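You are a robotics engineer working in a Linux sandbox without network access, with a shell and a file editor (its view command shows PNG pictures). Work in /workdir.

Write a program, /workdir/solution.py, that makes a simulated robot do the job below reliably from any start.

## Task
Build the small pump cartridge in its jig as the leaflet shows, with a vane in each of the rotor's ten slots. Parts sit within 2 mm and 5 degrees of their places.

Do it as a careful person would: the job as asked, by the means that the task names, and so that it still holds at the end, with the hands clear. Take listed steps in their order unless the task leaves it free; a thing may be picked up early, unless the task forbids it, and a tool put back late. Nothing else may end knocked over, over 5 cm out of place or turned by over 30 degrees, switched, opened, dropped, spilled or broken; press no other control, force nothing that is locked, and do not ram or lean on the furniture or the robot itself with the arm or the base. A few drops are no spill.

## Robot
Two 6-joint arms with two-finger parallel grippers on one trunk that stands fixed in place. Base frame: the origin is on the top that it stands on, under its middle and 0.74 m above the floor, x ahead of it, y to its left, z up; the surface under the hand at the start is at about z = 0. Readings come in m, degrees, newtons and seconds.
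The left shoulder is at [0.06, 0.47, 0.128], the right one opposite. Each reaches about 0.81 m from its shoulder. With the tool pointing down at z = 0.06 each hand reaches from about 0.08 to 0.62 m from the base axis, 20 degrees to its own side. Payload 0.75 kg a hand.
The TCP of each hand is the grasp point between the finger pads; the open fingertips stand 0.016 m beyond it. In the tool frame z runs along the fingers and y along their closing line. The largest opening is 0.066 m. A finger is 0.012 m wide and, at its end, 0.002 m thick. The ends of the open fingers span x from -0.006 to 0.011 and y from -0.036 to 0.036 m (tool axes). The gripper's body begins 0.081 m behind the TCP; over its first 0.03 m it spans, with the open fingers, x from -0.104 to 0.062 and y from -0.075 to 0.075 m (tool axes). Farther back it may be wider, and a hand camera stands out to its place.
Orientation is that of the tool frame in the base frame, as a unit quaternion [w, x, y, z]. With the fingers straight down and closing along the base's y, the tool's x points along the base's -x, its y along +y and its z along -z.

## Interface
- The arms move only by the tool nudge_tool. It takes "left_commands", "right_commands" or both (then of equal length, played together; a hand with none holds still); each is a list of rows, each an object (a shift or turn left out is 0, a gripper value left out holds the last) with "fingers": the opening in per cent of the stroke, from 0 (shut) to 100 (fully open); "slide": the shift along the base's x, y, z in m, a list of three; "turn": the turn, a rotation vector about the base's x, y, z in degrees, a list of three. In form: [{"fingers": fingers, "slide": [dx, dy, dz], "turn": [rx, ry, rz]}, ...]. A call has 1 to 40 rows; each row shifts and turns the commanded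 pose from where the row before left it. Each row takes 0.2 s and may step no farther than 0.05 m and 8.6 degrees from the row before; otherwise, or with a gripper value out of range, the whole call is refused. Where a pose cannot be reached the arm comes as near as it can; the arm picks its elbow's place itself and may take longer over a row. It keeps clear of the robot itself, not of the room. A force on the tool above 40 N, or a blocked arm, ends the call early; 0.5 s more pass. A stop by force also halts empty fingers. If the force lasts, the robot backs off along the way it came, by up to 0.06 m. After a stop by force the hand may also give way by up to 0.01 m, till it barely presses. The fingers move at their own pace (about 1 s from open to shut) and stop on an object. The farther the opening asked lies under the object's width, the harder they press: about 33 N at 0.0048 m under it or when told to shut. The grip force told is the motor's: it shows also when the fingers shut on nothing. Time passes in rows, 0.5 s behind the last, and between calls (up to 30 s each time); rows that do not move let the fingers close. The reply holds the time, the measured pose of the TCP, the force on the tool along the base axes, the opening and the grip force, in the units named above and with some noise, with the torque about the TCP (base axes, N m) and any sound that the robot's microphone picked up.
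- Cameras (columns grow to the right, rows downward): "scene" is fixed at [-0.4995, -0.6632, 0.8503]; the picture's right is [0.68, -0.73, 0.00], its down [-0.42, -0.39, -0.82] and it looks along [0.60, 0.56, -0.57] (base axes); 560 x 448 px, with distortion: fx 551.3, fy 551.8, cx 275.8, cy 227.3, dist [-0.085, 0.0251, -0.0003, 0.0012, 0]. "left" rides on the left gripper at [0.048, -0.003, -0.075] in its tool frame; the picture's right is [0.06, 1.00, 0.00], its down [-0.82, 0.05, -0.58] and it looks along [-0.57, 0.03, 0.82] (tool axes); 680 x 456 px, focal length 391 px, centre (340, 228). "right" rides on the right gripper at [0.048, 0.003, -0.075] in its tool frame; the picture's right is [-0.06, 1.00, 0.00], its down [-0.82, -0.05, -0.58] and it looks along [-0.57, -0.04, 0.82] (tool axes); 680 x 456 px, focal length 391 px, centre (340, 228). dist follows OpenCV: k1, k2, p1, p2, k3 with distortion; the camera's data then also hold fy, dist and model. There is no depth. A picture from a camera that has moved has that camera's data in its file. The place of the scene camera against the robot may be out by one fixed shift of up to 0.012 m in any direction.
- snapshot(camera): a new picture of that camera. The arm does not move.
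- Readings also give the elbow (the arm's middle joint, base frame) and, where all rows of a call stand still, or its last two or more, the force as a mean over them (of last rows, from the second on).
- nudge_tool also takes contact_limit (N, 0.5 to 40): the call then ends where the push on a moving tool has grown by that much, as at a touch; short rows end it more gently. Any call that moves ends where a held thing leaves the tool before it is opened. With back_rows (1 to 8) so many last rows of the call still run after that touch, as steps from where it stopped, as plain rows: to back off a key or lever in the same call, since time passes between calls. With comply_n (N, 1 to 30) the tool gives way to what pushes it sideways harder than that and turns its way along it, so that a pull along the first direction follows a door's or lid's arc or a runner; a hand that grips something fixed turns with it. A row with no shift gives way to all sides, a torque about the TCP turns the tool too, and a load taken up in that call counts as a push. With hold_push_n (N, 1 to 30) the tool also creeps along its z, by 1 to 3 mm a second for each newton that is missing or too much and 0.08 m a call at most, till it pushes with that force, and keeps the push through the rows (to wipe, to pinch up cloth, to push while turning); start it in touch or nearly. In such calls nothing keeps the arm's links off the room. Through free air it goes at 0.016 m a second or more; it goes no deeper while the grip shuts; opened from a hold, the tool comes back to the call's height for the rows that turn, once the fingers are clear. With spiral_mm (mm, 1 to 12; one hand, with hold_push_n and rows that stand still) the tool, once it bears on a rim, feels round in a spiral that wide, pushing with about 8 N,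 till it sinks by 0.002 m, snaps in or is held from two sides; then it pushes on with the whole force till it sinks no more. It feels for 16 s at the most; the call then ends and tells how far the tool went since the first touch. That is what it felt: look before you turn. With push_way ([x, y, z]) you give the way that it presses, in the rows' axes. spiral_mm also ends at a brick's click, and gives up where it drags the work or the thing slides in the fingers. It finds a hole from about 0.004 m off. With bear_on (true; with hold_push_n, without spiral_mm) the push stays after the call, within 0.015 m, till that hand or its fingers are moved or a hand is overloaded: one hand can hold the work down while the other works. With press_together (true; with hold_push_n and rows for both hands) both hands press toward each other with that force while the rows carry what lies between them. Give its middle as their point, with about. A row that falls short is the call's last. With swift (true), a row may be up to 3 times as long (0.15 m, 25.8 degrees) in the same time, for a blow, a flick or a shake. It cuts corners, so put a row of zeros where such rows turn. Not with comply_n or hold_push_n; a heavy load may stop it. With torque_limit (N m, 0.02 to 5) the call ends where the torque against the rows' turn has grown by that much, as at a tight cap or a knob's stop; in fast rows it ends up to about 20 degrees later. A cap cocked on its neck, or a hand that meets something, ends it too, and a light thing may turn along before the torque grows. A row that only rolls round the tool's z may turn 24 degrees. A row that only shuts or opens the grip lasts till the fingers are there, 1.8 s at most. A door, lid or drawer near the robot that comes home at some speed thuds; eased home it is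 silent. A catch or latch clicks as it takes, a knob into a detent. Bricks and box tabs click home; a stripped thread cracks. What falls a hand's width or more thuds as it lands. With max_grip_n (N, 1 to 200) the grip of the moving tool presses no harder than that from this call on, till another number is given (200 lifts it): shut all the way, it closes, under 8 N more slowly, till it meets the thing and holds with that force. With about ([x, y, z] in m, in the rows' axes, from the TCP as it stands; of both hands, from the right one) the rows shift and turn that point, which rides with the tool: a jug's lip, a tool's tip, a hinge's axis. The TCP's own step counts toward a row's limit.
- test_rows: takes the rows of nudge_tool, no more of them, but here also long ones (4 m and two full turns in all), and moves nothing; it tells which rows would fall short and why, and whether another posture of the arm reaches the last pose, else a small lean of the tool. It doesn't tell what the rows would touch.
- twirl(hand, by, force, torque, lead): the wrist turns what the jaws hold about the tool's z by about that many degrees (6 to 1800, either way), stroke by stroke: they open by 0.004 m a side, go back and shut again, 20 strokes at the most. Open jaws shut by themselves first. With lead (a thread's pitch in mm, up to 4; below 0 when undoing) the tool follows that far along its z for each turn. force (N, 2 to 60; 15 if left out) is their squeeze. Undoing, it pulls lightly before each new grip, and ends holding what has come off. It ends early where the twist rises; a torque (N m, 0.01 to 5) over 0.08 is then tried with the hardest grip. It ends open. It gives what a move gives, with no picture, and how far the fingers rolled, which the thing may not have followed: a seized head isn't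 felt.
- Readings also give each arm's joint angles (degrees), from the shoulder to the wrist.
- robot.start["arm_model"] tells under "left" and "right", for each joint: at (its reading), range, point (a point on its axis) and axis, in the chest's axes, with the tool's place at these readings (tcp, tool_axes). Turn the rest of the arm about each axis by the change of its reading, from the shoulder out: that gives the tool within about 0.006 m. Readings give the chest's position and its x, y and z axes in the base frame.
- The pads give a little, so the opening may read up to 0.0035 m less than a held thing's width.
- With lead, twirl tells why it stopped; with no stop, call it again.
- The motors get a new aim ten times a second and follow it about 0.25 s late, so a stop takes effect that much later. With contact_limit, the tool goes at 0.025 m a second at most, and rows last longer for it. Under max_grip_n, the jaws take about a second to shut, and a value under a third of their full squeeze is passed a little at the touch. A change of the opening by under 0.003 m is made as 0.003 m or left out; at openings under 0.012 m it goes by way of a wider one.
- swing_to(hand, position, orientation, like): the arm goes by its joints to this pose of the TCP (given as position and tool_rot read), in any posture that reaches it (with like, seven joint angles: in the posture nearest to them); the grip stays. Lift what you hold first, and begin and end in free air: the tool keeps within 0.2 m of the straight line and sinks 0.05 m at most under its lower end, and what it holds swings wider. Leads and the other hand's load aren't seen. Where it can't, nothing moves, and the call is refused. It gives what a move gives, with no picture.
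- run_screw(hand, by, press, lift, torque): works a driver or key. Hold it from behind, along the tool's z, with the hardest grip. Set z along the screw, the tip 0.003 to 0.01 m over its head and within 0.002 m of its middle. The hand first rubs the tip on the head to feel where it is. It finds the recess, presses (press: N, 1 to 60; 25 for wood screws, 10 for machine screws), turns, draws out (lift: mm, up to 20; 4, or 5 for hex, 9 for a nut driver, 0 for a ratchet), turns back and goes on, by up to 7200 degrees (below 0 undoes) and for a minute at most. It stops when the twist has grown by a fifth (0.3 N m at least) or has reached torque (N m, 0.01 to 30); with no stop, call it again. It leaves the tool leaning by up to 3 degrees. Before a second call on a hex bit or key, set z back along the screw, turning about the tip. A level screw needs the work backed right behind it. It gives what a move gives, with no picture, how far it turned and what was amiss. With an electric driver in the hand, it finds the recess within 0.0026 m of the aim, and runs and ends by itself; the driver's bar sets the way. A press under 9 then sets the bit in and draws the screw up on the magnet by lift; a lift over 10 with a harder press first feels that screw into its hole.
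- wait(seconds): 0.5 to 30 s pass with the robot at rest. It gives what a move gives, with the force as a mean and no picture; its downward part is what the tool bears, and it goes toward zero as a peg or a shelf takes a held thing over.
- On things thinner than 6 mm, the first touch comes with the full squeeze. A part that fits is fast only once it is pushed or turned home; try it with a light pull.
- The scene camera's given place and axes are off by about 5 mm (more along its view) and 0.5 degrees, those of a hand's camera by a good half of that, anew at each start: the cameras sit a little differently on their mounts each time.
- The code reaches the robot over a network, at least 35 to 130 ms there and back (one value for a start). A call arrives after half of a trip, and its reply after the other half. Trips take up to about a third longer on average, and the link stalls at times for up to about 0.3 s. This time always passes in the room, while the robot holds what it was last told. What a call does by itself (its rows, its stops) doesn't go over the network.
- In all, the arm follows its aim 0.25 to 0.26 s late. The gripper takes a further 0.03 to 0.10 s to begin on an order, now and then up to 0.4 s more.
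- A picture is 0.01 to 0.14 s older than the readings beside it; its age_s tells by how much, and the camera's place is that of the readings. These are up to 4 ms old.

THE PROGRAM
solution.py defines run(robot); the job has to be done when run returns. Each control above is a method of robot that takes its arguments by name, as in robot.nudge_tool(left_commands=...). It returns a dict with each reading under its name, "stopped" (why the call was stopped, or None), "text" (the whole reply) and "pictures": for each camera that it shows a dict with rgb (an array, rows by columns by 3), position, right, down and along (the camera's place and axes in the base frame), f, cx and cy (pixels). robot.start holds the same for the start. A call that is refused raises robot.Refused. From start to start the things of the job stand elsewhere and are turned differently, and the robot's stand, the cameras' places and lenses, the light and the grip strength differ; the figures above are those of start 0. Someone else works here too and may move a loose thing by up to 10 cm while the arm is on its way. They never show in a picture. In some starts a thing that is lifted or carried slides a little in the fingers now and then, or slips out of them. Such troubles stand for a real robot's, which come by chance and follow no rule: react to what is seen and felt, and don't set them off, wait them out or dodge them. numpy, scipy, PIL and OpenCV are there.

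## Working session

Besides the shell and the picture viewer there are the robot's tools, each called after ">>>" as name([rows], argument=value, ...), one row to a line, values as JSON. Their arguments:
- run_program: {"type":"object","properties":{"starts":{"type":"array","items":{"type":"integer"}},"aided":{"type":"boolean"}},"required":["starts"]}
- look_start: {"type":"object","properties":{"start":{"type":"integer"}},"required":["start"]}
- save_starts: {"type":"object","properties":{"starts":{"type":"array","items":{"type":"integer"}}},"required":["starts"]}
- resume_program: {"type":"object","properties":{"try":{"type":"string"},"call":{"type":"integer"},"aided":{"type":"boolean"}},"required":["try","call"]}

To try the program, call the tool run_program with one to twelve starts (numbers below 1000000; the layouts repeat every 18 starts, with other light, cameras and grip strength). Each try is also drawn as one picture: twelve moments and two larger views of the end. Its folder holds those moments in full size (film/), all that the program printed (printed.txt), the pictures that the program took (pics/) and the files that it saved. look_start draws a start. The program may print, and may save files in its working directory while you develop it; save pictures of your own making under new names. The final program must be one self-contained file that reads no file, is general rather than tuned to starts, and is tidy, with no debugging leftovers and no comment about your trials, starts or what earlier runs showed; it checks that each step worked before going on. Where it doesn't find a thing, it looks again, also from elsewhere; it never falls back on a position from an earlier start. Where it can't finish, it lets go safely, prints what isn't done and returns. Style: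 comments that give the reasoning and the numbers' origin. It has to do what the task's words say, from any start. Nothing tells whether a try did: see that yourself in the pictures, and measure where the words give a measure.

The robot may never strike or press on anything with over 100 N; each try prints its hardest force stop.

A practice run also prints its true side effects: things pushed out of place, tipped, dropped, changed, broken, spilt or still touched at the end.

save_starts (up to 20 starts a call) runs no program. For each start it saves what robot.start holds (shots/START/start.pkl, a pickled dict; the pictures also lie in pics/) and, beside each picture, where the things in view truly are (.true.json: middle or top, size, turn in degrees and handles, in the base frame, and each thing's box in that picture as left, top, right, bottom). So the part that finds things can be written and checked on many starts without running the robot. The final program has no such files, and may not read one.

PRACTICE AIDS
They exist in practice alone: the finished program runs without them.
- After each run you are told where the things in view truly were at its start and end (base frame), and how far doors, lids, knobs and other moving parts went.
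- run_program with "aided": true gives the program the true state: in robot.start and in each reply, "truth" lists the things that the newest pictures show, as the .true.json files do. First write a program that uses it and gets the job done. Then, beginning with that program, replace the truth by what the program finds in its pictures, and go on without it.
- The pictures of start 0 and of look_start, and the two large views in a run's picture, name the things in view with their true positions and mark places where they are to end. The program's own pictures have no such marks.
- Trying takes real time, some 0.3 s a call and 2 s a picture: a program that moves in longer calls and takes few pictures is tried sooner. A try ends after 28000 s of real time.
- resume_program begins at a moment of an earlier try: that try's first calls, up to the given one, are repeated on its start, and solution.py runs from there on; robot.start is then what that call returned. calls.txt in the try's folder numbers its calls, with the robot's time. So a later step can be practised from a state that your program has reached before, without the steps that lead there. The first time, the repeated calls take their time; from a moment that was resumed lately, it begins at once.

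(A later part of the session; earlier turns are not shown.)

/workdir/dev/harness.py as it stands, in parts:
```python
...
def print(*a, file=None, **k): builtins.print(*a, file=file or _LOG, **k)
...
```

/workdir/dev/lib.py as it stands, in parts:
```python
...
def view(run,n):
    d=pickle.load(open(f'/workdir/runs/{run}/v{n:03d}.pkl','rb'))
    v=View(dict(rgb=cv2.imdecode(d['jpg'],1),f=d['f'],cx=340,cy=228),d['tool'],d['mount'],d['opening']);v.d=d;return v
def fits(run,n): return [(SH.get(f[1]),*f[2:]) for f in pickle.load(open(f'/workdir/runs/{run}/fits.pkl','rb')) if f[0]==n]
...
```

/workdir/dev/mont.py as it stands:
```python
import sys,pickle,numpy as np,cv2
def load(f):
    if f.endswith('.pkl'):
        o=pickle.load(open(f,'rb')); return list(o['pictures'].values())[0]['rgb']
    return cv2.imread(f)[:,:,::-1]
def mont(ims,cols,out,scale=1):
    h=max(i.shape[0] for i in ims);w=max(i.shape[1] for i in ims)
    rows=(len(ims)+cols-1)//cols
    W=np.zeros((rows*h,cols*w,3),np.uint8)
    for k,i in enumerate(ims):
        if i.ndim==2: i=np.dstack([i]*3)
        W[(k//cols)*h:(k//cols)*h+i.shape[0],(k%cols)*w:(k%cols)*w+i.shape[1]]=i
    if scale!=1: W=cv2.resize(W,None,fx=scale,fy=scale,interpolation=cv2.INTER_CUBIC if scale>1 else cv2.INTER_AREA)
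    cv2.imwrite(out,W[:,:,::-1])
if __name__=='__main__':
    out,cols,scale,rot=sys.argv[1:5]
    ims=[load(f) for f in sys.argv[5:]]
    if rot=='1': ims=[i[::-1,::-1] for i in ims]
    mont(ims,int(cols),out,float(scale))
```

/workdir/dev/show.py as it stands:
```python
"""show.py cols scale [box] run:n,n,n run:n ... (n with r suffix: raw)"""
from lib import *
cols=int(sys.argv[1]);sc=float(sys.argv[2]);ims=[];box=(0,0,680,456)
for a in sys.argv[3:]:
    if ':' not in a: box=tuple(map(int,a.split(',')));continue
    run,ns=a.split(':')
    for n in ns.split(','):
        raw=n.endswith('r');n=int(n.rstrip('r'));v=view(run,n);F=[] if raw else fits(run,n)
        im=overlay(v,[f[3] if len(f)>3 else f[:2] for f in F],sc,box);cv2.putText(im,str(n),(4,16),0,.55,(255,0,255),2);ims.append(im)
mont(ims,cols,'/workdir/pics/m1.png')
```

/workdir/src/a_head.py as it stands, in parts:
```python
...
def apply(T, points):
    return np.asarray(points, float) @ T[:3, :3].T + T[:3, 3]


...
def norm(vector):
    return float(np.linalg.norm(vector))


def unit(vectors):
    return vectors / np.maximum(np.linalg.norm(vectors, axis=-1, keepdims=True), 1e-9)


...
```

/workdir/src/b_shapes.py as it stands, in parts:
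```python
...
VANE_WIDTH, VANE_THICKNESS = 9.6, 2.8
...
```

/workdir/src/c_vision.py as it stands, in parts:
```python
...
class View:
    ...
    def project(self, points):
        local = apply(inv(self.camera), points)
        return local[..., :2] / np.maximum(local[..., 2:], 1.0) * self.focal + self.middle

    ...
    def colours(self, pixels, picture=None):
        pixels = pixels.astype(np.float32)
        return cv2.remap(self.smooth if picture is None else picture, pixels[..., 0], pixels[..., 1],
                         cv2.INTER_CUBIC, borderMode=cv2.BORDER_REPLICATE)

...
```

```bash
cd /workdir; sed -n '/STATE ringed/,$p' runs/021_start15/log.txt | grep -v 'find block\|fit jig\|find jig\|^   slot\|sink\|at grasp\|turned' | cut -c1-110 | awk '/^VANE/{n++} n>=3' | head -120
```

```text
VANE 3 side 180 lean -22
 v41 fit vane (329.9 -110.7 10.4 y-162.5 t0.9) sc 0.71 n94
 v42 fit vane (264.0 18.1 84.3 y65.7 t0.7) sc 0.56 n66
held [ 0.01 -0.    0.74 -0.1   0.28  0.06]
 v42 find rotor (275.9 43.5 38.6 y65.4 t0.4) sc 0.76 n161
slot 180.0 -113.5
  entry [-0.61  0.25 -0.25 -0.12  0.08 -0.44]
  feel [0. 0.] [ 0.12  0.   -8.2  -0.01 -0.02  0.23] [0.2 2.4 3.6]
 v43 find rotor (276.2 42.7 39.5 y102.0 t0.1) sc 0.62 n158
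VANE 2 side 180 lean -15
 v44 fit vane (339.1 -139.8 10.1 y-163.2 t0.7) sc 0.68 n94
 v45 fit vane (265.1 18.2 84.7 y65.8 t1.7) sc 0.52 n57
 v45 fit vane (262.8 13.1 85.1 y65.7 t9.5) sc 0.36 n68
 v45 fit vane (267.5 23.4 84.8 y65.8 t8.7) sc 0.45 n52
 v45 fit vane (261.0 9.3 86.7 y65.8 t17.3) sc 0.29 n68
 v45 fit vane (270.0 28.8 86.7 y66.0 t15.0) sc 0.53 n25
 v45 fit vane (265.0 17.7 80.3 y65.8 t1.3) sc 0.36 n70
 v45 fit vane (262.6 12.6 80.4 y65.8 t8.2) sc 0.30 n75
 v45 fit vane (267.6 23.5 81.0 y65.8 t7.9) sc 0.44 n59
 v45 fit vane (260.7 8.4 81.9 y65.7 t16.3) sc 0.22 n78
 v45 fit vane (269.8 28.4 82.3 y65.9 t16.0) sc 0.51 n41
 v45 fit vane (265.1 17.5 76.3 y65.8 t1.4) sc 0.36 n77
 v45 fit vane (263.3 13.9 77.3 y65.8 t8.3) sc 0.29 n77
 v45 fit vane (267.4 22.7 76.5 y65.8 t7.6) sc 0.58 n70
held [ 4.92 -0.02 -8.02 -0.7  -7.58 -0.22]
 v45 find rotor (275.6 44.1 39.0 y101.3 t0.4) sc 0.68 n127
slot 144.0 -113.7
  entry [-0.29 -0.01 -1.7  -0.02  0.19  0.  ]
  feel [0. 0.] [-1.18 -0.32 -7.3  -0.02  0.19  0.06] [ 5.8 11.7  0.8]
 v46 fit vane (263.6 17.0 82.9 y65.3 t0.4) sc 0.55 n71
held [-0.31 -0.13 -0.04 -0.33  0.07 -0.05]
 v46 find rotor (275.8 43.0 39.1 y102.0 t0.9) sc 0.75 n113
slot 144.0 -113.1
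  entry [-0.21  0.14  1.37  0.    0.16 -0.04]
  feel [0. 0.] [-0.7   0.1  -7.24  0.01  0.16  0.04] [1.7 4.9 2.8]
 v47 fit vane (262.4 15.8 83.8 y66.4 t0.6) sc 0.54 n85
 v47 fit vane (261.1 12.8 85.7 y66.5 t8.5) sc 0.50 n79
 v47 fit vane (266.2 24.6 84.8 y66.1 t6.6) sc 0.53 n54
 v47 fit vane (257.9 5.6 86.9 y66.7 t16.0) sc 0.30 n93
 v47 fit vane (269.1 30.9 86.1 y66.1 t13.9) sc 0.40 n19
 v47 fit vane (262.9 17.0 80.1 y66.4 t0.4) sc 0.54 n86
 v47 fit vane (260.7 11.9 81.3 y66.5 t8.4) sc 0.34 n92
 v47 fit vane (266.0 24.2 80.5 y66.1 t7.5) sc 0.60 n65
held [ 6.56 -0.05 -3.73  0.15 -8.32 -0.27]
 v47 find rotor (275.5 43.5 39.2 y101.5 t0.6) sc 0.69 n124
slot 144.0 -113.5
  entry [ 0.31 -0.15  3.41 -0.11  0.32  0.14]
  feel [0. 0.] [ 0.17  0.14 -9.83  0.15  0.3   0.27] [ 5.7 15.1  1.7]
 v48 fit vane (263.5 18.3 80.8 y65.6 t0.5) sc 0.54 n65
 v48 fit vane (259.9 9.9 81.6 y65.9 t6.8) sc 0.42 n94
 v48 fit vane (266.6 25.4 81.2 y65.5 t6.7) sc 0.32 n32
 v48 fit vane (257.2 4.8 83.3 y65.9 t15.1) sc 0.35 n102
 v48 fit vane (269.2 31.6 82.1 y65.3 t16.1) sc 0.00 n0
 v48 fit vane (263.4 18.2 76.7 y65.6 t0.6) sc 0.47 n73
 v48 fit vane (260.2 10.6 77.8 y65.9 t6.8) sc 0.45 n99
 v48 fit vane (267.4 27.1 78.3 y65.5 t2.6) sc 0.37 n21
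 v48 fit vane (257.5 5.4 79.5 y66.0 t15.4) sc 0.34 n104
 v48 fit vane (269.2 31.6 78.1 y65.3 t16.1) sc 0.00 n0
 v48 fit vane (263.3 18.2 72.6 y65.6 t0.8) sc 0.47 n81
 v48 fit vane (260.6 11.3 74.0 y66.0 t7.2) sc 0.41 n101
 v48 fit vane (266.4 24.8 72.9 y65.5 t8.1) sc 0.33 n60
 v48 fit vane (257.8 5.9 75.6 y66.0 t14.9) sc 0.34 n108
 v48 fit vane (269.2 31.6 74.1 y65.3 t16.1) sc 0.00 n0
held [ 0.14 -0.25  0.13 -0.03  0.28  0.01]
 v48 find rotor (275.4 42.8 39.1 y101.5 t0.5) sc 0.71 n93
slot 144.0 -113.7
  entry [-0.44  0.18  4.25 -0.   -0.09  0.08]
  feel [0. 0.] [-0.05  0.12 -7.35  0.   -0.09  0.1 ] [1.7 3.9 2.4]
 v49 fit vane (264.4 17.1 79.4 y65.4 t0.5) sc 0.64 n67
held [-0.36 -0.21  0.05 -0.15 -0.3  -0.09]
 v49 find rotor (276.0 43.3 39.6 y102.1 t0.1) sc 0.62 n79
slot 144.0 -112.9
  entry [ 0.07 -0.52  3.23  0.03 -0.16  0.11]
  feel [0. 0.] [-0.68 -0.28 -8.69 -0.36  0.07 -0.51] [2.4 6.2 3.2]
 v50 find rotor (276.5 43.3 40.2 y138.2 t0.4) sc 0.72 n120
VANE 8 side 0 lean -15
 v51 fit vane (364.8 -100.4 10.0 y17.6 t0.7) sc 0.58 n82
 v52 fit vane (264.5 19.2 83.8 y66.0 t0.4) sc 0.70 n55
held [ 1.07  0.37 -0.37 -0.26  0.19 -0.19]
 v52 find rotor (275.1 42.5 39.6 y138.4 t0.7) sc 0.63 n121
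slot 108.0 -113.4
  entry [-0.44 -0.31  4.26  0.2   0.17  0.05]
  feel [0. 0.] [ 0.34 -0.26 -7.22 -0.35  0.12  0.06] [ 0.1 -0.1  3.2]
 v53 find rotor (276.8 43.0 40.2 y177.0 t0.6) sc 0.61 n134
VANE 7 side 0 lean -22
 v54 fit vane (374.4 -128.8 9.4 y16.6 t0.6) sc 0.56 n83
 v55 fit vane (265.2 18.9 84.7 y69.3 t1.2) sc 0.62 n64
held [ 1.32  0.32 -0.09 -0.02 -1.58 -0.27]
 v55 find rotor (275.3 42.2 39.5 y176.1 t0.3) sc 0.65 n169
slot 72.0 -111.6
  entry [-0.51 -0.23  2.34  0.12  0.24  0.22]
  feel [0. 0.] [ 2.83 -1.36 -1.95 -0.12 -0.77 -0.36] [ 1.6  4.  12. ]
  feel [0. 0.] [ 4.29 -1.38 -2.02 -0.23 -2.49 -0.36] [ 1.9  3.5 12. ]
  feel [0. 0.] [ 4.51 -1.33 -1.95 -0.42 -3.46 -0.37] [ 2.6  5.  12.5]
  feel [-1.  0.] [ 1.46  0.28 -7.75 -0.1  -3.26 -0.35] [ 1.8 -0.2  2.4]
 v56 find rotor (277.2 42.5 40.0 y-148.8 t0.7) sc 0.55 n144
VANE 1 side 0 lean -22
 v57 fit vane (348.3 -169.4 8.9 y16.9 t0.4) sc 0.61 n82
 v58 fit vane (264.4 19.0 81.9 y67.5 t1.4) sc 0.54 n61
 v58 fit vane (262.6 13.6 82.9 y67.7 t9.6) sc 0.39 n69
 v58 fit vane (266.4 23.7 82.1 y67.3 t8.4) sc 0.65 n56
held [ 5.82  0.31  0.57 -0.33 -8.65 -0.25]
 v58 find rotor (275.5 42.8 38.9 y-149.2 t0.6) sc 0.56 n146
slot 36.0 -114.5
  entry [-0.2  -0.43 -0.88 -0.06 -0.12  0.  ]
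  feel [0. 0.] [ 1.65 -0.14 -1.49 -0.04 -0.69  0.36] [1.1 2.5 9. ]
  feel [0. 0.] [ 2.89 -0.05 -1.66 -0.01 -2.19  0.26] [ 4.1  6.5 12.1]
  feel [0. 0.] [ 3.31 -0.09 -1.63 -0.12 -3.22  0.42] [ 4.2  7.6 11.4]
  feel [-1.  0.] [ 3.4  -0.21 -1.91 -0.06 -3.8   0.37] [ 4.2  8.1 10.6]
  feel [-1.  0.] [ 2.96  0.   -1.81 -0.09 -4.05  0.55] [ 4.8  9.8 11.6]
  feel [-1.  0.] [ 2.39  0.43 -1.62 -0.06 -4.22  0.63] [ 4.5 10.6 10.6]
  feel [0.  0.7] [ 1.13  0.18 -1.43 -0.09 -4.47  0.64] [ 5.4 10.3 10.8]
  feel [0.  0.7] [ 0.59  0.42 -1.31 -0.13 -4.57  0.49] [ 4.7 10.4 10.2]
  feel [0.  0.7] [ 0.38  0.34 -1.29 -0.28 -4.6   0.47] [ 4.8  8.9 11.2]
  feel [ 0.  -0.7] [-0.26  0.56 -1.52 -0.02 -4.65  0.41] [ 4.8 10.9 10.2]
  feel [ 0.  -0.7] [-0.64  0.45 -1.49  0.28 -4.57  0.61] [-0.9  0.9  8.1]
  feel [ 0.  -0.7] [-1.58  0.2  -1.16 -0.09 -4.05  0.57] [-2.2 -3.6  5.9]
 v59 fit vane (265.0 17.5 82.3 y66.8 t0.9) sc 0.59 n53
held [-0.18 -0.14  0.01  0.42 -0.3  -0.  ]
 v59 find rotor (275.2 42.4 39.2 y-147.8 t0.8) sc 0.60 n114
```

```bash
cd /workdir; python3 dev/show.py 8 2.6 325,70,385,260 021_start15:42r,45r,47r,52r,55r,58r 020_start0:35r,39r 021_start1:50r 021_start2:50r 021_start3:50r 021_start7:50r 021_start9:50r 021_start11:50r 021_start12:50r 020_start6:47r; for s in 1 2 3 7 9 11 12; do grep -h 'fit vane' runs/021_start$s/log.txt | grep -v ' [0-9]\.[0-9] y\| 1[01]\.[0-9] y'| awk '{printf "%s:%s ",$1,$(NF-1)}'; echo; done
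```

```text
v29:0.67 v32:0.48 v32:0.59 v35:0.62 v38:0.57 v41:0.63 v44:0.67 v47:0.61 v50:0.55 v50:0.51 v50:0.49 v50:0.57 v51:0.40 v51:0.36 v51:0.47 v51:0.48 v51:0.64 v54:0.56 v57:0.54 v57:0.48 v57:0.44 v57:0.58 v58:0.30 v58:0.31 v58:0.36 v58:0.46 v58:0.56 v59:0.48 v59:0.56 v60:0.35 v60:0.30 v60:0.43 v60:0.31 v60:0.61 
v36:0.56 v39:0.61 v42:0.58 v45:0.71 v48:0.74 v51:0.67 v54:0.59 v57:0.68 v60:0.70 v63:0.62 
v33:0.69 v36:0.71 v39:0.68 v42:0.73 v45:0.74 v48:0.69 v51:0.66 v54:0.70 v57:0.63 v60:0.67 
v33:0.71 v36:0.63 v39:0.77 v42:0.74 v45:0.72 v48:0.75 v51:0.73 v54:0.67 v57:0.63 v60:0.67 
v36:0.70 v39:0.67 v42:0.61 v45:0.69 v48:0.73 v53:0.75 v56:0.71 v59:0.77 v64:0.75 v67:0.70 
v40:0.67 v43:0.68 v46:0.65 v49:0.74 v52:0.73 v55:0.75 v58:0.75 v61:0.74 v64:0.67 v67:0.54 v67:0.32 v67:0.46 v67:0.28 v67:0.45 v67:0.52 v67:0.32 v67:0.45 v67:0.21 v67:0.44 v67:0.38 v67:0.24 v67:0.51 v67:0.26 v67:0.43 
v33:0.71 v36:0.73 v39:0.78 v44:0.72 v49:0.71 v54:0.71 v59:0.66 v64:0.74 v67:0.74 v72:0.68 
```

View /workdir/pics/m1.png

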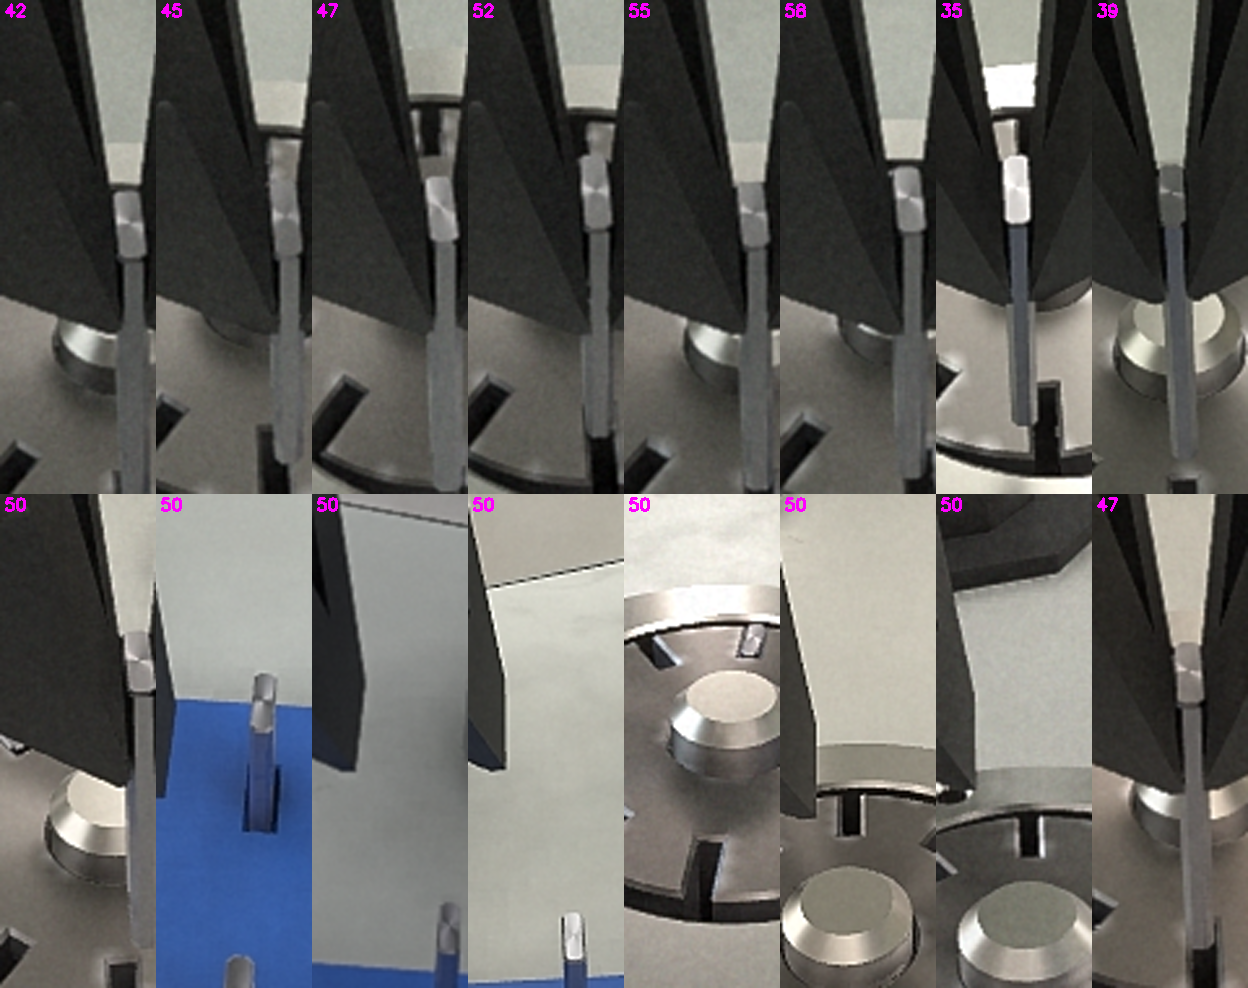

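```bash
cd /workdir; python3 - <<'EOF'
import re,glob,numpy as np
def nums(l): return [float(x) for x in re.findall(r'-?\d+\.?\d*(?:e-?\d+)?',l)]
for s in (1,2,3,7,8,9,10,11,12,15):
    L=open(f'runs/021_start{s}/log.txt').read().split('\n');big=[];van=[];first=False
    for i,l in enumerate(L):
        if l.startswith('PLAN') or l.startswith('VANE'): first=True;kind=l.split()[1] if l[0]=='P' else 'v'
        if l.startswith('held'):
            h=nums(l)
            if kind=='v':
                if first: van.append('%.1f/%.1f/%.0f'%(h[0],h[2],h[4]))
            elif first or np.abs(h).max()>1: big.append('%s%s(%.1f,z%.1f,%.1f°)'%(kind[:2],'' if first else '+',np.hypot(h[0],h[1]),h[2],np.hypot(h[3],h[4])))
            first=False
    print(s,' '.join(big));print('    ',' '.join(van))
EOF
sed -n '/STATE ringed/,$p' runs/021_start15/log.txt | grep -v 'find block\|fit jig\|find jig\|^   slot\|sink\|at grasp\|turned\|fit vane' | cut -c1-110 | tail -42 | head -32
```

```text
1 ro(0.5,z-0.6,0.6°) ri(0.9,z-1.0,0.9°) co(0.4,z-0.9,0.4°)
     0.5/-0.2/-2 -5.3/0.8/8 -0.1/-0.2/1 -1.2/-1.1/-1 0.8/-0.3/-0 0.4/0.2/-1 -0.1/-0.1/-1 -10.5/0.0/16 -1.2/0.2/-0 -11.1/1.0/16
2 ro(1.7,z-0.3,0.8°) ri(2.4,z-2.4,3.2°) co(0.8,z1.1,0.2°)
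     0.7/-0.3/-1 0.7/0.2/-2 1.3/0.5/-3 0.2/0.3/-1 0.2/0.3/-1 1.3/-0.1/-1 0.5/0.0/-2 -0.7/0.8/2 -0.7/0.4/1 1.1/-0.1/-3
3 ro(0.8,z-0.5,0.7°) ri(0.9,z-1.3,1.3°) co(0.5,z0.3,0.3°)
     0.0/0.5/-1 0.5/0.6/-2 0.0/0.4/-1 0.2/0.5/-1 0.5/0.2/-3 0.1/1.0/-1 -0.4/0.6/-1 0.6/0.4/-3 -0.4/0.7/-1 0.7/0.5/-2
7 ro(0.3,z-0.7,0.5°) ri(1.4,z-0.3,0.7°) co(0.5,z-0.9,0.3°)
     0.6/0.2/-2 -1.0/0.0/0 0.8/-0.1/-2 0.3/-0.0/-1 0.8/-0.1/-0 0.7/0.1/-2 0.5/-0.2/-2 -0.1/-0.7/-2 0.6/-0.2/-1 0.9/-0.2/-2
8 ro(1.3,z0.4,0.2°)
     
9 ro(0.5,z-0.3,0.5°) ri(1.1,z-1.1,1.5°) co(1.0,z0.1,0.6°)
     -1.3/0.6/0 -1.1/0.4/-0 0.3/-0.4/-3 0.4/0.1/-1 0.3/-0.1/-2 0.4/0.1/-2 -0.4/-0.1/-2 0.6/0.0/-3 0.4/-0.3/-3 -0.3/0.3/-1
10 ro(1.2,z-1.4,1.0°) ri(2.5,z-1.9,3.2°) ri+(4.5,z0.7,6.2°) ri+(2.1,z-2.6,6.8°) ri(2.1,z-2.2,2.0°) ri+(2.3,z1.0,4.4°) ri+(7.7,z-5.8,10.9°)
     
11 ro(1.5,z-0.5,0.3°) ri(0.3,z-0.5,0.6°) co(0.3,z-0.1,0.3°)
     1.1/0.4/-3 -1.4/0.5/1 1.5/-0.1/-1 -0.8/0.4/0 0.3/0.0/-2 0.6/-0.0/-3 -0.2/0.3/-1 0.8/0.1/-3 0.6/0.3/-1 -0.2/-0.1/-0
12 ro(0.1,z-0.7,0.4°) ri(2.5,z-2.9,4.5°) co(0.5,z-1.3,0.5°)
     -0.4/0.1/1 0.7/-0.4/-2 -0.6/0.2/-1 0.5/-0.1/-2 -0.2/-0.4/-2 -0.0/-0.0/-2 0.7/-0.9/-2 0.3/0.1/-2 -1.0/-0.3/-1 -0.2/0.3/-1
15 ro(0.8,z-0.8,1.3°) ri(0.5,z-0.9,0.8°)
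     0.9/0.7/-2 -0.1/0.7/1 0.0/0.7/0 4.9/-8.0/-8 1.1/-0.4/0 1.3/-0.1/-2 5.8/0.6/-9 -4.7/1.4/7
  feel [0. 0.] [ 2.52 -0.15  0.03 -0.07 -1.86  0.36] [1.5 2.2 9.4]
  feel [0. 0.] [ 2.65 -0.19 -0.11 -0.07 -2.7   0.53] [3.7 5.7 9.6]
  feel [-1.  0.] [ 2.8  -0.09 -0.06 -0.2  -3.45  0.4 ] [3.  5.1 9.8]
  feel [-1.  0.] [ 2.79 -0.09 -0.13  0.04 -3.91  0.62] [2.8 4.3 9.5]
  feel [-1.  0.] [ 2.4  -0.27  0.08 -0.02 -4.    0.62] [4.1 6.4 7.7]
  feel [0.  0.7] [ 1.26 -0.4  -0.44  0.02 -4.15  0.63] [3.9 8.  7.8]
  feel [0.  0.7] [ 0.46 -0.49 -0.8  -0.01 -4.54  0.45] [4.1 7.  7.7]
  feel [0.  0.7] [-0.76 -0.03 -1.3  -0.06 -4.47  0.28] [4.2 7.5 7.1]
  feel [ 0.  -0.7] [-1.75  0.02 -1.37 -0.21 -3.41  0.16] [-3.4 -9.9  7.1]
  feel [ 0.  -0.7] [-1.48  0.05 -1.31 -0.08 -3.09  0.38] [-2.1 -7.7  7.2]
  feel [ 0.  -0.7] [-1.31 -0.12 -1.01 -0.15 -2.49  0.35] [ -4.7 -10.9   9.1]
held [-5.84  0.66 -0.52  1.04  7.22 -0.19]
 v64 find rotor (275.9 42.8 38.8 y-111.3 t0.1) sc 0.61 n189
slot 0.0 -111.3
  entry [-0.39 -0.34  3.19 -0.1   0.42 -0.21]
  feel [0. 0.] [ 1.68  0.08 -1.13  0.05 -0.71  0.3 ] [0.1 1.  6.9]
  feel [0. 0.] [ 3.76 -0.07 -1.64 -0.13 -2.62  0.37] [ 1.3  0.4 12.1]
  feel [0. 0.] [ 3.96 -0.   -1.77 -0.06 -3.47  0.32] [ 1.3  1.  10.8]
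  feel [-1.  0.] [ 3.83  0.24 -1.62 -0.   -4.05  0.84] [ 1.2  2.8 11.4]
  feel [-1.  0.] [ 3.8   0.05 -1.71 -0.16 -4.45  0.61] [ 1.1  3.2 10.8]
  feel [-1.  0.] [ 3.76 -0.03 -1.72 -0.13 -4.6   0.64] [3.5 8.3 8. ]
  feel [0.  0.7] [ 2.67 -0.15 -2.13 -0.12 -4.78  0.71] [4.  8.1 8.5]
  feel [0.  0.7] [ 1.4   0.52 -2.54 -0.   -4.69  0.58] [4.1 7.9 7.3]
  feel [0.  0.7] [ 0.39  0.89 -2.55  0.07 -4.86  0.53] [3.5 8.1 7.9]
  feel [ 0.  -0.7] [-0.67  0.61 -2.77  0.08 -4.86  0.54] [2.2 6.3 7.8]
  feel [ 0.  -0.7] [-1.93  0.47 -3.1  -0.03 -4.27  0.67] [-2.6 -4.3  6.1]
  feel [ 0.  -0.7] [-1.94  0.24 -2.99  0.13 -3.61  0.48] [-3.6 -6.9  5.4]
Traceback (most recent call last):
  File "solution.py", line 1412, in run
    b.fit_vanes();b.active.play([]);save_state(b,'vaned')
    ~~~~~~~~~~~^^
  File "solution.py", line 1344, in fit_vanes
```

```bash
cd /workdir; cat > dev/u3.py <<'EOF'
from lib import *
import re
def cases(run):
    F=pickle.load(open(f'/workdir/runs/{run}/fits.pkl','rb'));seen=set();last=None
    for f in F:
        if f[1]=='vane':
            if f[2][2,3]<30: last=f[0]
            elif f[0]==last+1 and f[0] not in seen: seen.add(f[0]);yield f[0],f[2]
rows=[]
for run in ['021_start15','021_start1','021_start11','020_start0']:
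    for n,T in cases(run):
        v=view(run,n)
        # strip along the vane's plane, parametrised by image row
        a,b=v.project(apply(T,[[-4.8,0,0],[-4.8,0,34]]));u=unit(a-b);w=np.array([-u[1],u[0]])
        s=np.arange(-45,125,0.5);t=np.arange(-9,9.1,0.5)
        im=v.colours(b+s[:,None,None]*u+t[None,:,None]*w,v.rgb).clip(0,255).astype(np.uint8).copy()
        for p in v.project(apply(T,[[-4.8,0,0],[-4.8,0,34],[4.8,0,34]])):
            r=int(round((((p-b)@u)+45)*2));im[r:r+1,:6]=(255,0,0)
        rows.append(im)
W=np.vstack([np.hstack(rows[:19]),np.hstack(rows[19:38])])
cv2.imwrite('/workdir/pics/m1.png',cv2.resize(W,None,fx=1.6,fy=1.6)[...,::-1])
EOF
cd dev; python3 u3.py
```

```text
(no output)
```

View /workdir/pics/m1.png

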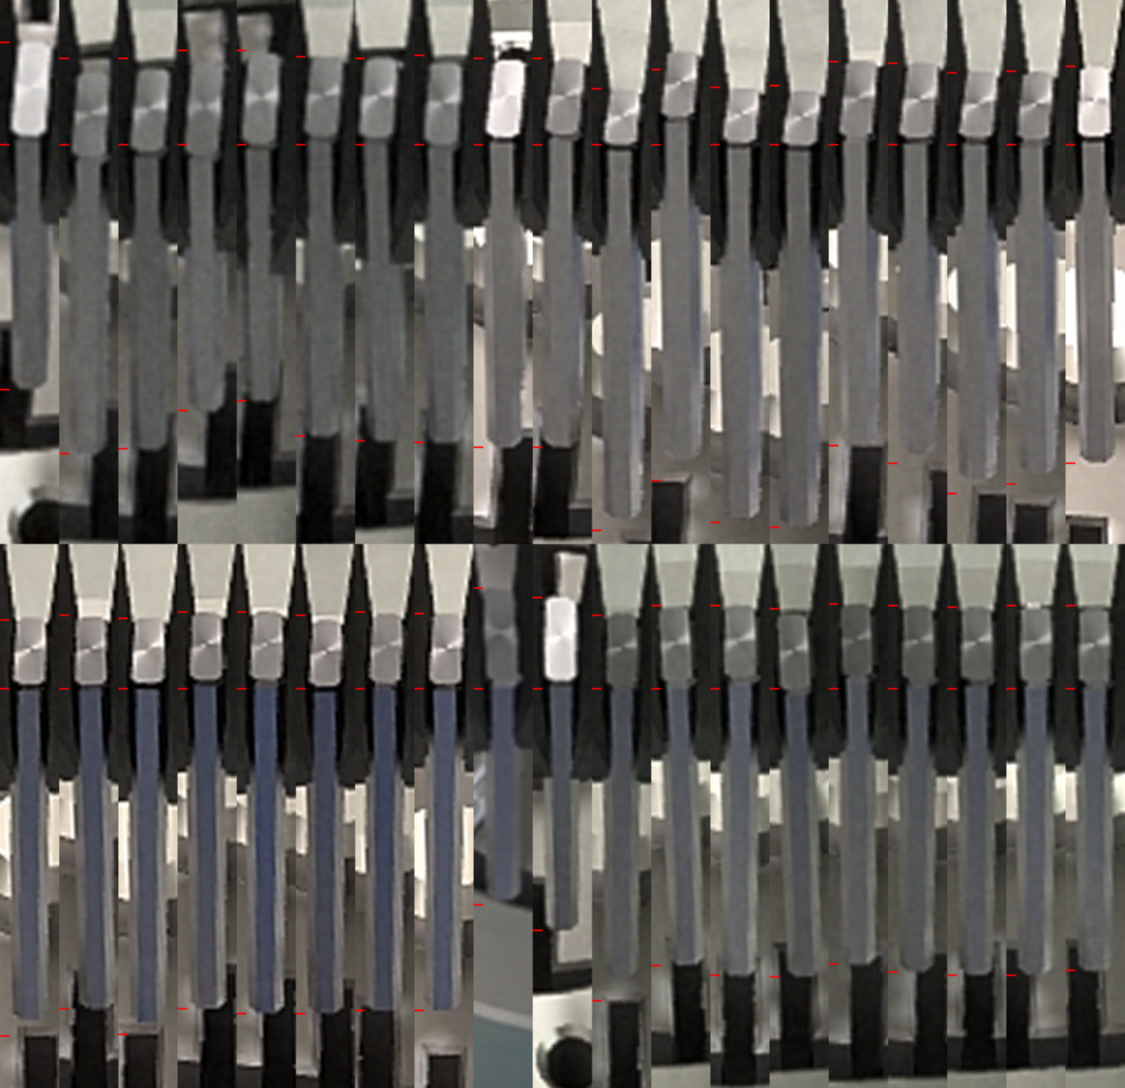

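```bash
cd /workdir; cat > dev/u4.py <<'EOF'
from lib import *
def cases(run):
    F=pickle.load(open(f'/workdir/runs/{run}/fits.pkl','rb'));seen=set();last=None
    for f in F:
        if f[1]=='vane':
            if f[2][2,3]<30: last=f[0]
            elif f[0]==last+1 and f[0] not in seen: seen.add(f[0]);yield f[0],f[2]
def face_end(view, vane, heights, lanes):
    points = [[[-VANE_WIDTH / 2, y + dy, z] for y in lanes for dy in (-0.15, 0.15)] for z in heights]
    colours = view.colours(view.project(apply(vane, points))).reshape(len(heights), len(lanes), 2, 3).mean(2)
    change = np.linalg.norm(colours[6:] - colours[:-6], axis=2).mean(1)
    first = np.argmax(change > TH)
    return heights[3 + first + np.argmax(change[first:first + 7])],change[:max(first-5,1)].max(),change[first:first + 7].max()
rows=[];TH=9
runs=sys.argv[1:]
for run in runs:
    o=[]
    for n,T in cases(run):
        v=view(run,n)
        lo,n1,c1=face_end(v,T,np.arange(12,-14,-0.25),[0]);hi,n2,c2=face_end(v,T,np.arange(28,42,0.2),[-1,0,1])
        o.append('%.1f/%.1f(%.0f,%.0f;%.0f,%.0f)'%(lo,hi-34,n1,c1,n2,c2))
        a,b=v.project(apply(T,[[-4.8,0,0],[-4.8,0,34]]));u=unit(a-b);w=np.array([-u[1],u[0]])
        s=np.arange(-45,125,0.5);t=np.arange(-9,9.1,0.5)
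        im=v.colours(b+s[:,None,None]*u+t[None,:,None]*w,v.rgb).clip(0,255).astype(np.uint8).copy()
        for p in v.project(apply(T,[[-4.8,0,lo],[-4.8,0,hi]])):
            r=int(round((((p-b)@u)+45)*2));im[r:r+1,:9]=(255,0,0)
        rows.append(im)
    print(run,' '.join(o))
W=np.vstack([np.hstack(rows[:19]),np.hstack(rows[19:38])])
cv2.imwrite('/workdir/pics/m1.png',cv2.resize(W,None,fx=1.4,fy=1.4)[...,::-1])
EOF
cd dev; python3 u4.py 021_start15 021_start1 021_start12 020_start0 021_start2 021_start3 021_start7 021_start9 021_start11 020_start6
```

```text
021_start15 0.0/1.0(5,67;7,207) 2.0/-5.4(8,12;24,24) 0.0/-0.6(6,123;7,95) 0.0/-1.0(5,69;4,28) 0.0/-0.0(4,127;6,52) 0.0/1.0(6,118;7,62) 0.0/0.6(8,127;5,62) 8.2/-5.4(5,10;9,9)
021_start1 0.0/-5.4(6,87;26,26) 0.0/-5.4(4,144;11,11) 1.2/-5.4(4,18;11,11) 1.8/-5.2(6,21;31,32) 1.0/0.2(5,22;7,151) 0.0/-0.0(3,20;5,155) 0.0/1.0(5,125;9,78) 1.0/0.6(5,24;7,128) 0.8/-5.4(4,43;27,27) 0.8/-5.4(7,15;19,19)
021_start12 0.8/0.2(6,72;5,171) 0.2/0.6(9,75;8,96) 10.5/-5.4(3,9;21,21) 0.0/0.6(8,116;7,102) 1.2/-4.6(7,43;26,39) 0.0/-5.2(8,119;36,37) 8.8/0.6(4,11;7,57) -0.2/-5.4(8,108;35,35) 0.0/-5.4(8,121;29,29) 0.2/-0.0(8,102;6,91)
020_start0 0.2/-5.4(5,138;11,11) 1.8/0.4(7,43;8,47) 0.0/-5.4(7,125;22,22) 0.0/-5.4(8,122;34,34) 0.5/-5.4(5,76;19,19) 0.0/-5.4(5,110;25,25) -0.2/-5.4(4,48;20,20) 0.0/-5.4(7,121;15,15) 3.8/-4.8(3,9;33,37) 5.0/-5.4(8,10;21,21)
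021_start2 0.0/-5.4(6,88;31,31) 0.0/0.8(6,110;7,130) 0.0/-5.4(5,73;14,14) 0.0/-5.4(6,43;12,12) 0.0/-4.4(3,109;9,11) -0.2/-0.4(6,131;6,40) 0.0/-5.4(4,89;30,30) 0.0/-1.2(4,127;3,106) 0.0/-5.0(3,92;33,34) 0.0/-5.4(3,100;12,12)
021_start3 0.0/1.0(4,80;4,97) 0.0/1.0(3,73;6,92) 0.0/-5.4(2,75;13,13) 0.0/-4.8(4,79;25,27) 0.0/1.2(5,67;8,108) 0.0/-5.4(5,84;12,12) 0.5/0.6(4,51;5,115) 0.2/0.6(3,93;6,103) 1.0/-5.0(5,24;13,15) 0.0/0.6(3,84;7,103)
021_start7 -0.2/-5.4(4,38;32,32) 0.5/-5.4(3,97;10,10) 0.2/-5.4(5,58;16,16) 0.0/0.6(4,144;8,71) -0.2/-0.0(4,56;7,95) 0.0/-5.4(4,117;16,16) 0.0/-5.4(7,106;34,34) -0.2/-5.4(4,112;25,25) 1.2/-5.4(3,36;12,12) -0.2/-5.4(4,62;18,18)
021_start9 10.2/-5.4(1,10;13,13) 0.0/-5.2(7,77;10,11) 0.0/-5.4(8,82;30,30) 0.0/0.4(8,149;7,100) 0.2/0.6(4,56;8,54) 0.0/-4.2(7,124;29,38) 0.0/0.6(7,140;9,62) 0.0/-5.4(8,129;38,38) 0.2/-5.4(5,89;41,41) 1.2/-5.4(5,63;53,53)
021_start11 0.0/-5.0(3,161;33,38) 2.2/0.4(7,38;8,159) 0.0/-5.4(7,96;13,13) 0.8/0.4(7,45;4,167) 0.0/-5.4(6,112;29,29) -0.2/0.8(8,87;6,123) 0.0/0.2(6,95;9,147) 0.0/-5.4(4,81;11,11) 0.0/-4.8(5,40;36,36) 0.5/0.4(4,39;9,48)
020_start6 0.0/-5.4(4,113;21,21) 0.0/-4.6(7,121;5,11) 0.2/0.6(7,91;8,122) 0.0/-5.4(8,124;10,10) 0.0/0.2(9,126;5,91) 0.0/1.0(6,137;7,126) -0.2/-5.4(5,106;24,24) 0.0/1.0(7,40;7,106) 0.0/-0.0(4,128;9,51) 0.0/-4.6(3,85;10,11)
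```

View /workdir/pics/m1.png

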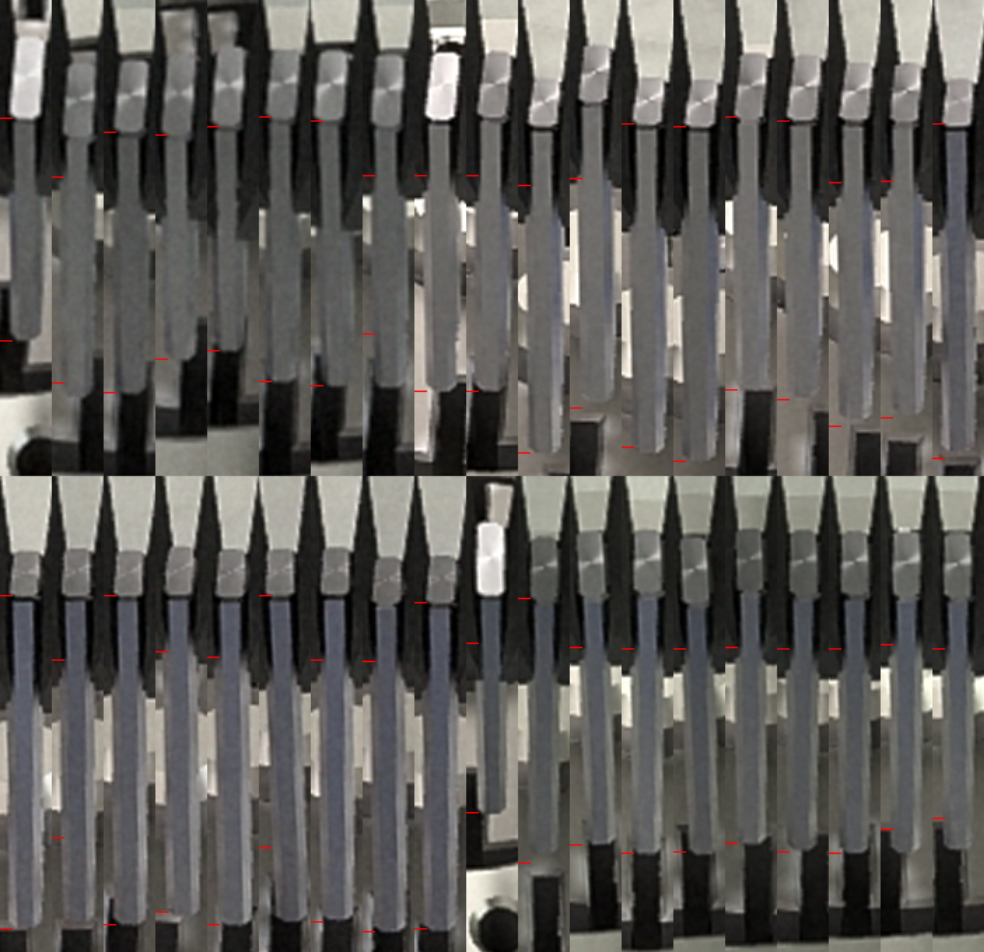

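```bash
cd /workdir; sed -n '/v59 find rotor/,/v63 /p' runs/021_start15/log.txt | grep -v 'find block\|fit jig\|find jig\|fit vane' | cut -c1-110 | head -60; python3 dev/show.py 4 0.85 170,10,520,330 021_start15:59r,60r,61r,62r,63r,64r,65r,66r
```

```text
 v59 find rotor (275.2 42.4 39.2 y-147.8 t0.8) sc 0.60 n114
slot 36.0 -113.0
  entry [-0.18  0.47  1.54  0.28  0.37 -0.5 ]
  feel [0. 0.] [ 2.22  0.14 -3.33  0.05 -0.47  0.34] [ 2.3  6.  11.4]
  feel [0. 0.] [ 4.93  0.12 -4.16 -0.16 -2.52  0.32] [ 3.5  7.7 14.4]
  sink 14.1 14.1 (266.2 18.2 109.0) [ 3.5  7.7 14.4]
  sink 11.1 0.1 (267.6 21.8 106.1) [ 3.   8.6 18.7]
  sink 9.8 -2.9 (268.0 23.2 104.8) [ 4.6  9.8 18.4]
  sink 9.3 -4.2 (268.2 23.7 104.3) [ 2.6  9.4 18.6]
held [-11.27  -0.45   2.79  -0.67  18.44  -0.07]
 v60 find rotor (275.1 42.1 38.8 y-148.7 t0.9) sc 0.59 n114
slot 36.0 -113.8
  entry [ 0.18  0.53  4.3   0.39 -0.01 -0.13]
  feel [0. 0.] [ 0.25 -0.6  -3.95 -0.13 -0.42  0.4 ] [1.3 1.2 5.8]
  sink 11.8 11.8 (264.8 14.3 107.5) [1.3 1.2 5.8]
  sink 3.2 0.0 (265.6 17.2 98.9) [2.9 4.6 4.5]
  sink -0.6 -3.2 (265.7 17.4 95.1) [2.7 4.2 5. ]
turned [ 0.85  1.97 -2.18  1.42  1.13  0.33] [-5.9 -8.3  4.7]
turned [ 1.12  0.46 -3.12  1.24  1.24  0.11] [-5.7 -9.5  5. ]
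 v61 find rotor (277.1 42.7 39.9 y-112.9 t0.5) sc 0.58 n157
   slot 36.0 86 65
VANE 0 side 0 lean -22
at grasp [ 0.67  0.79 -0.73  0.17 -0.23  0.16]
```

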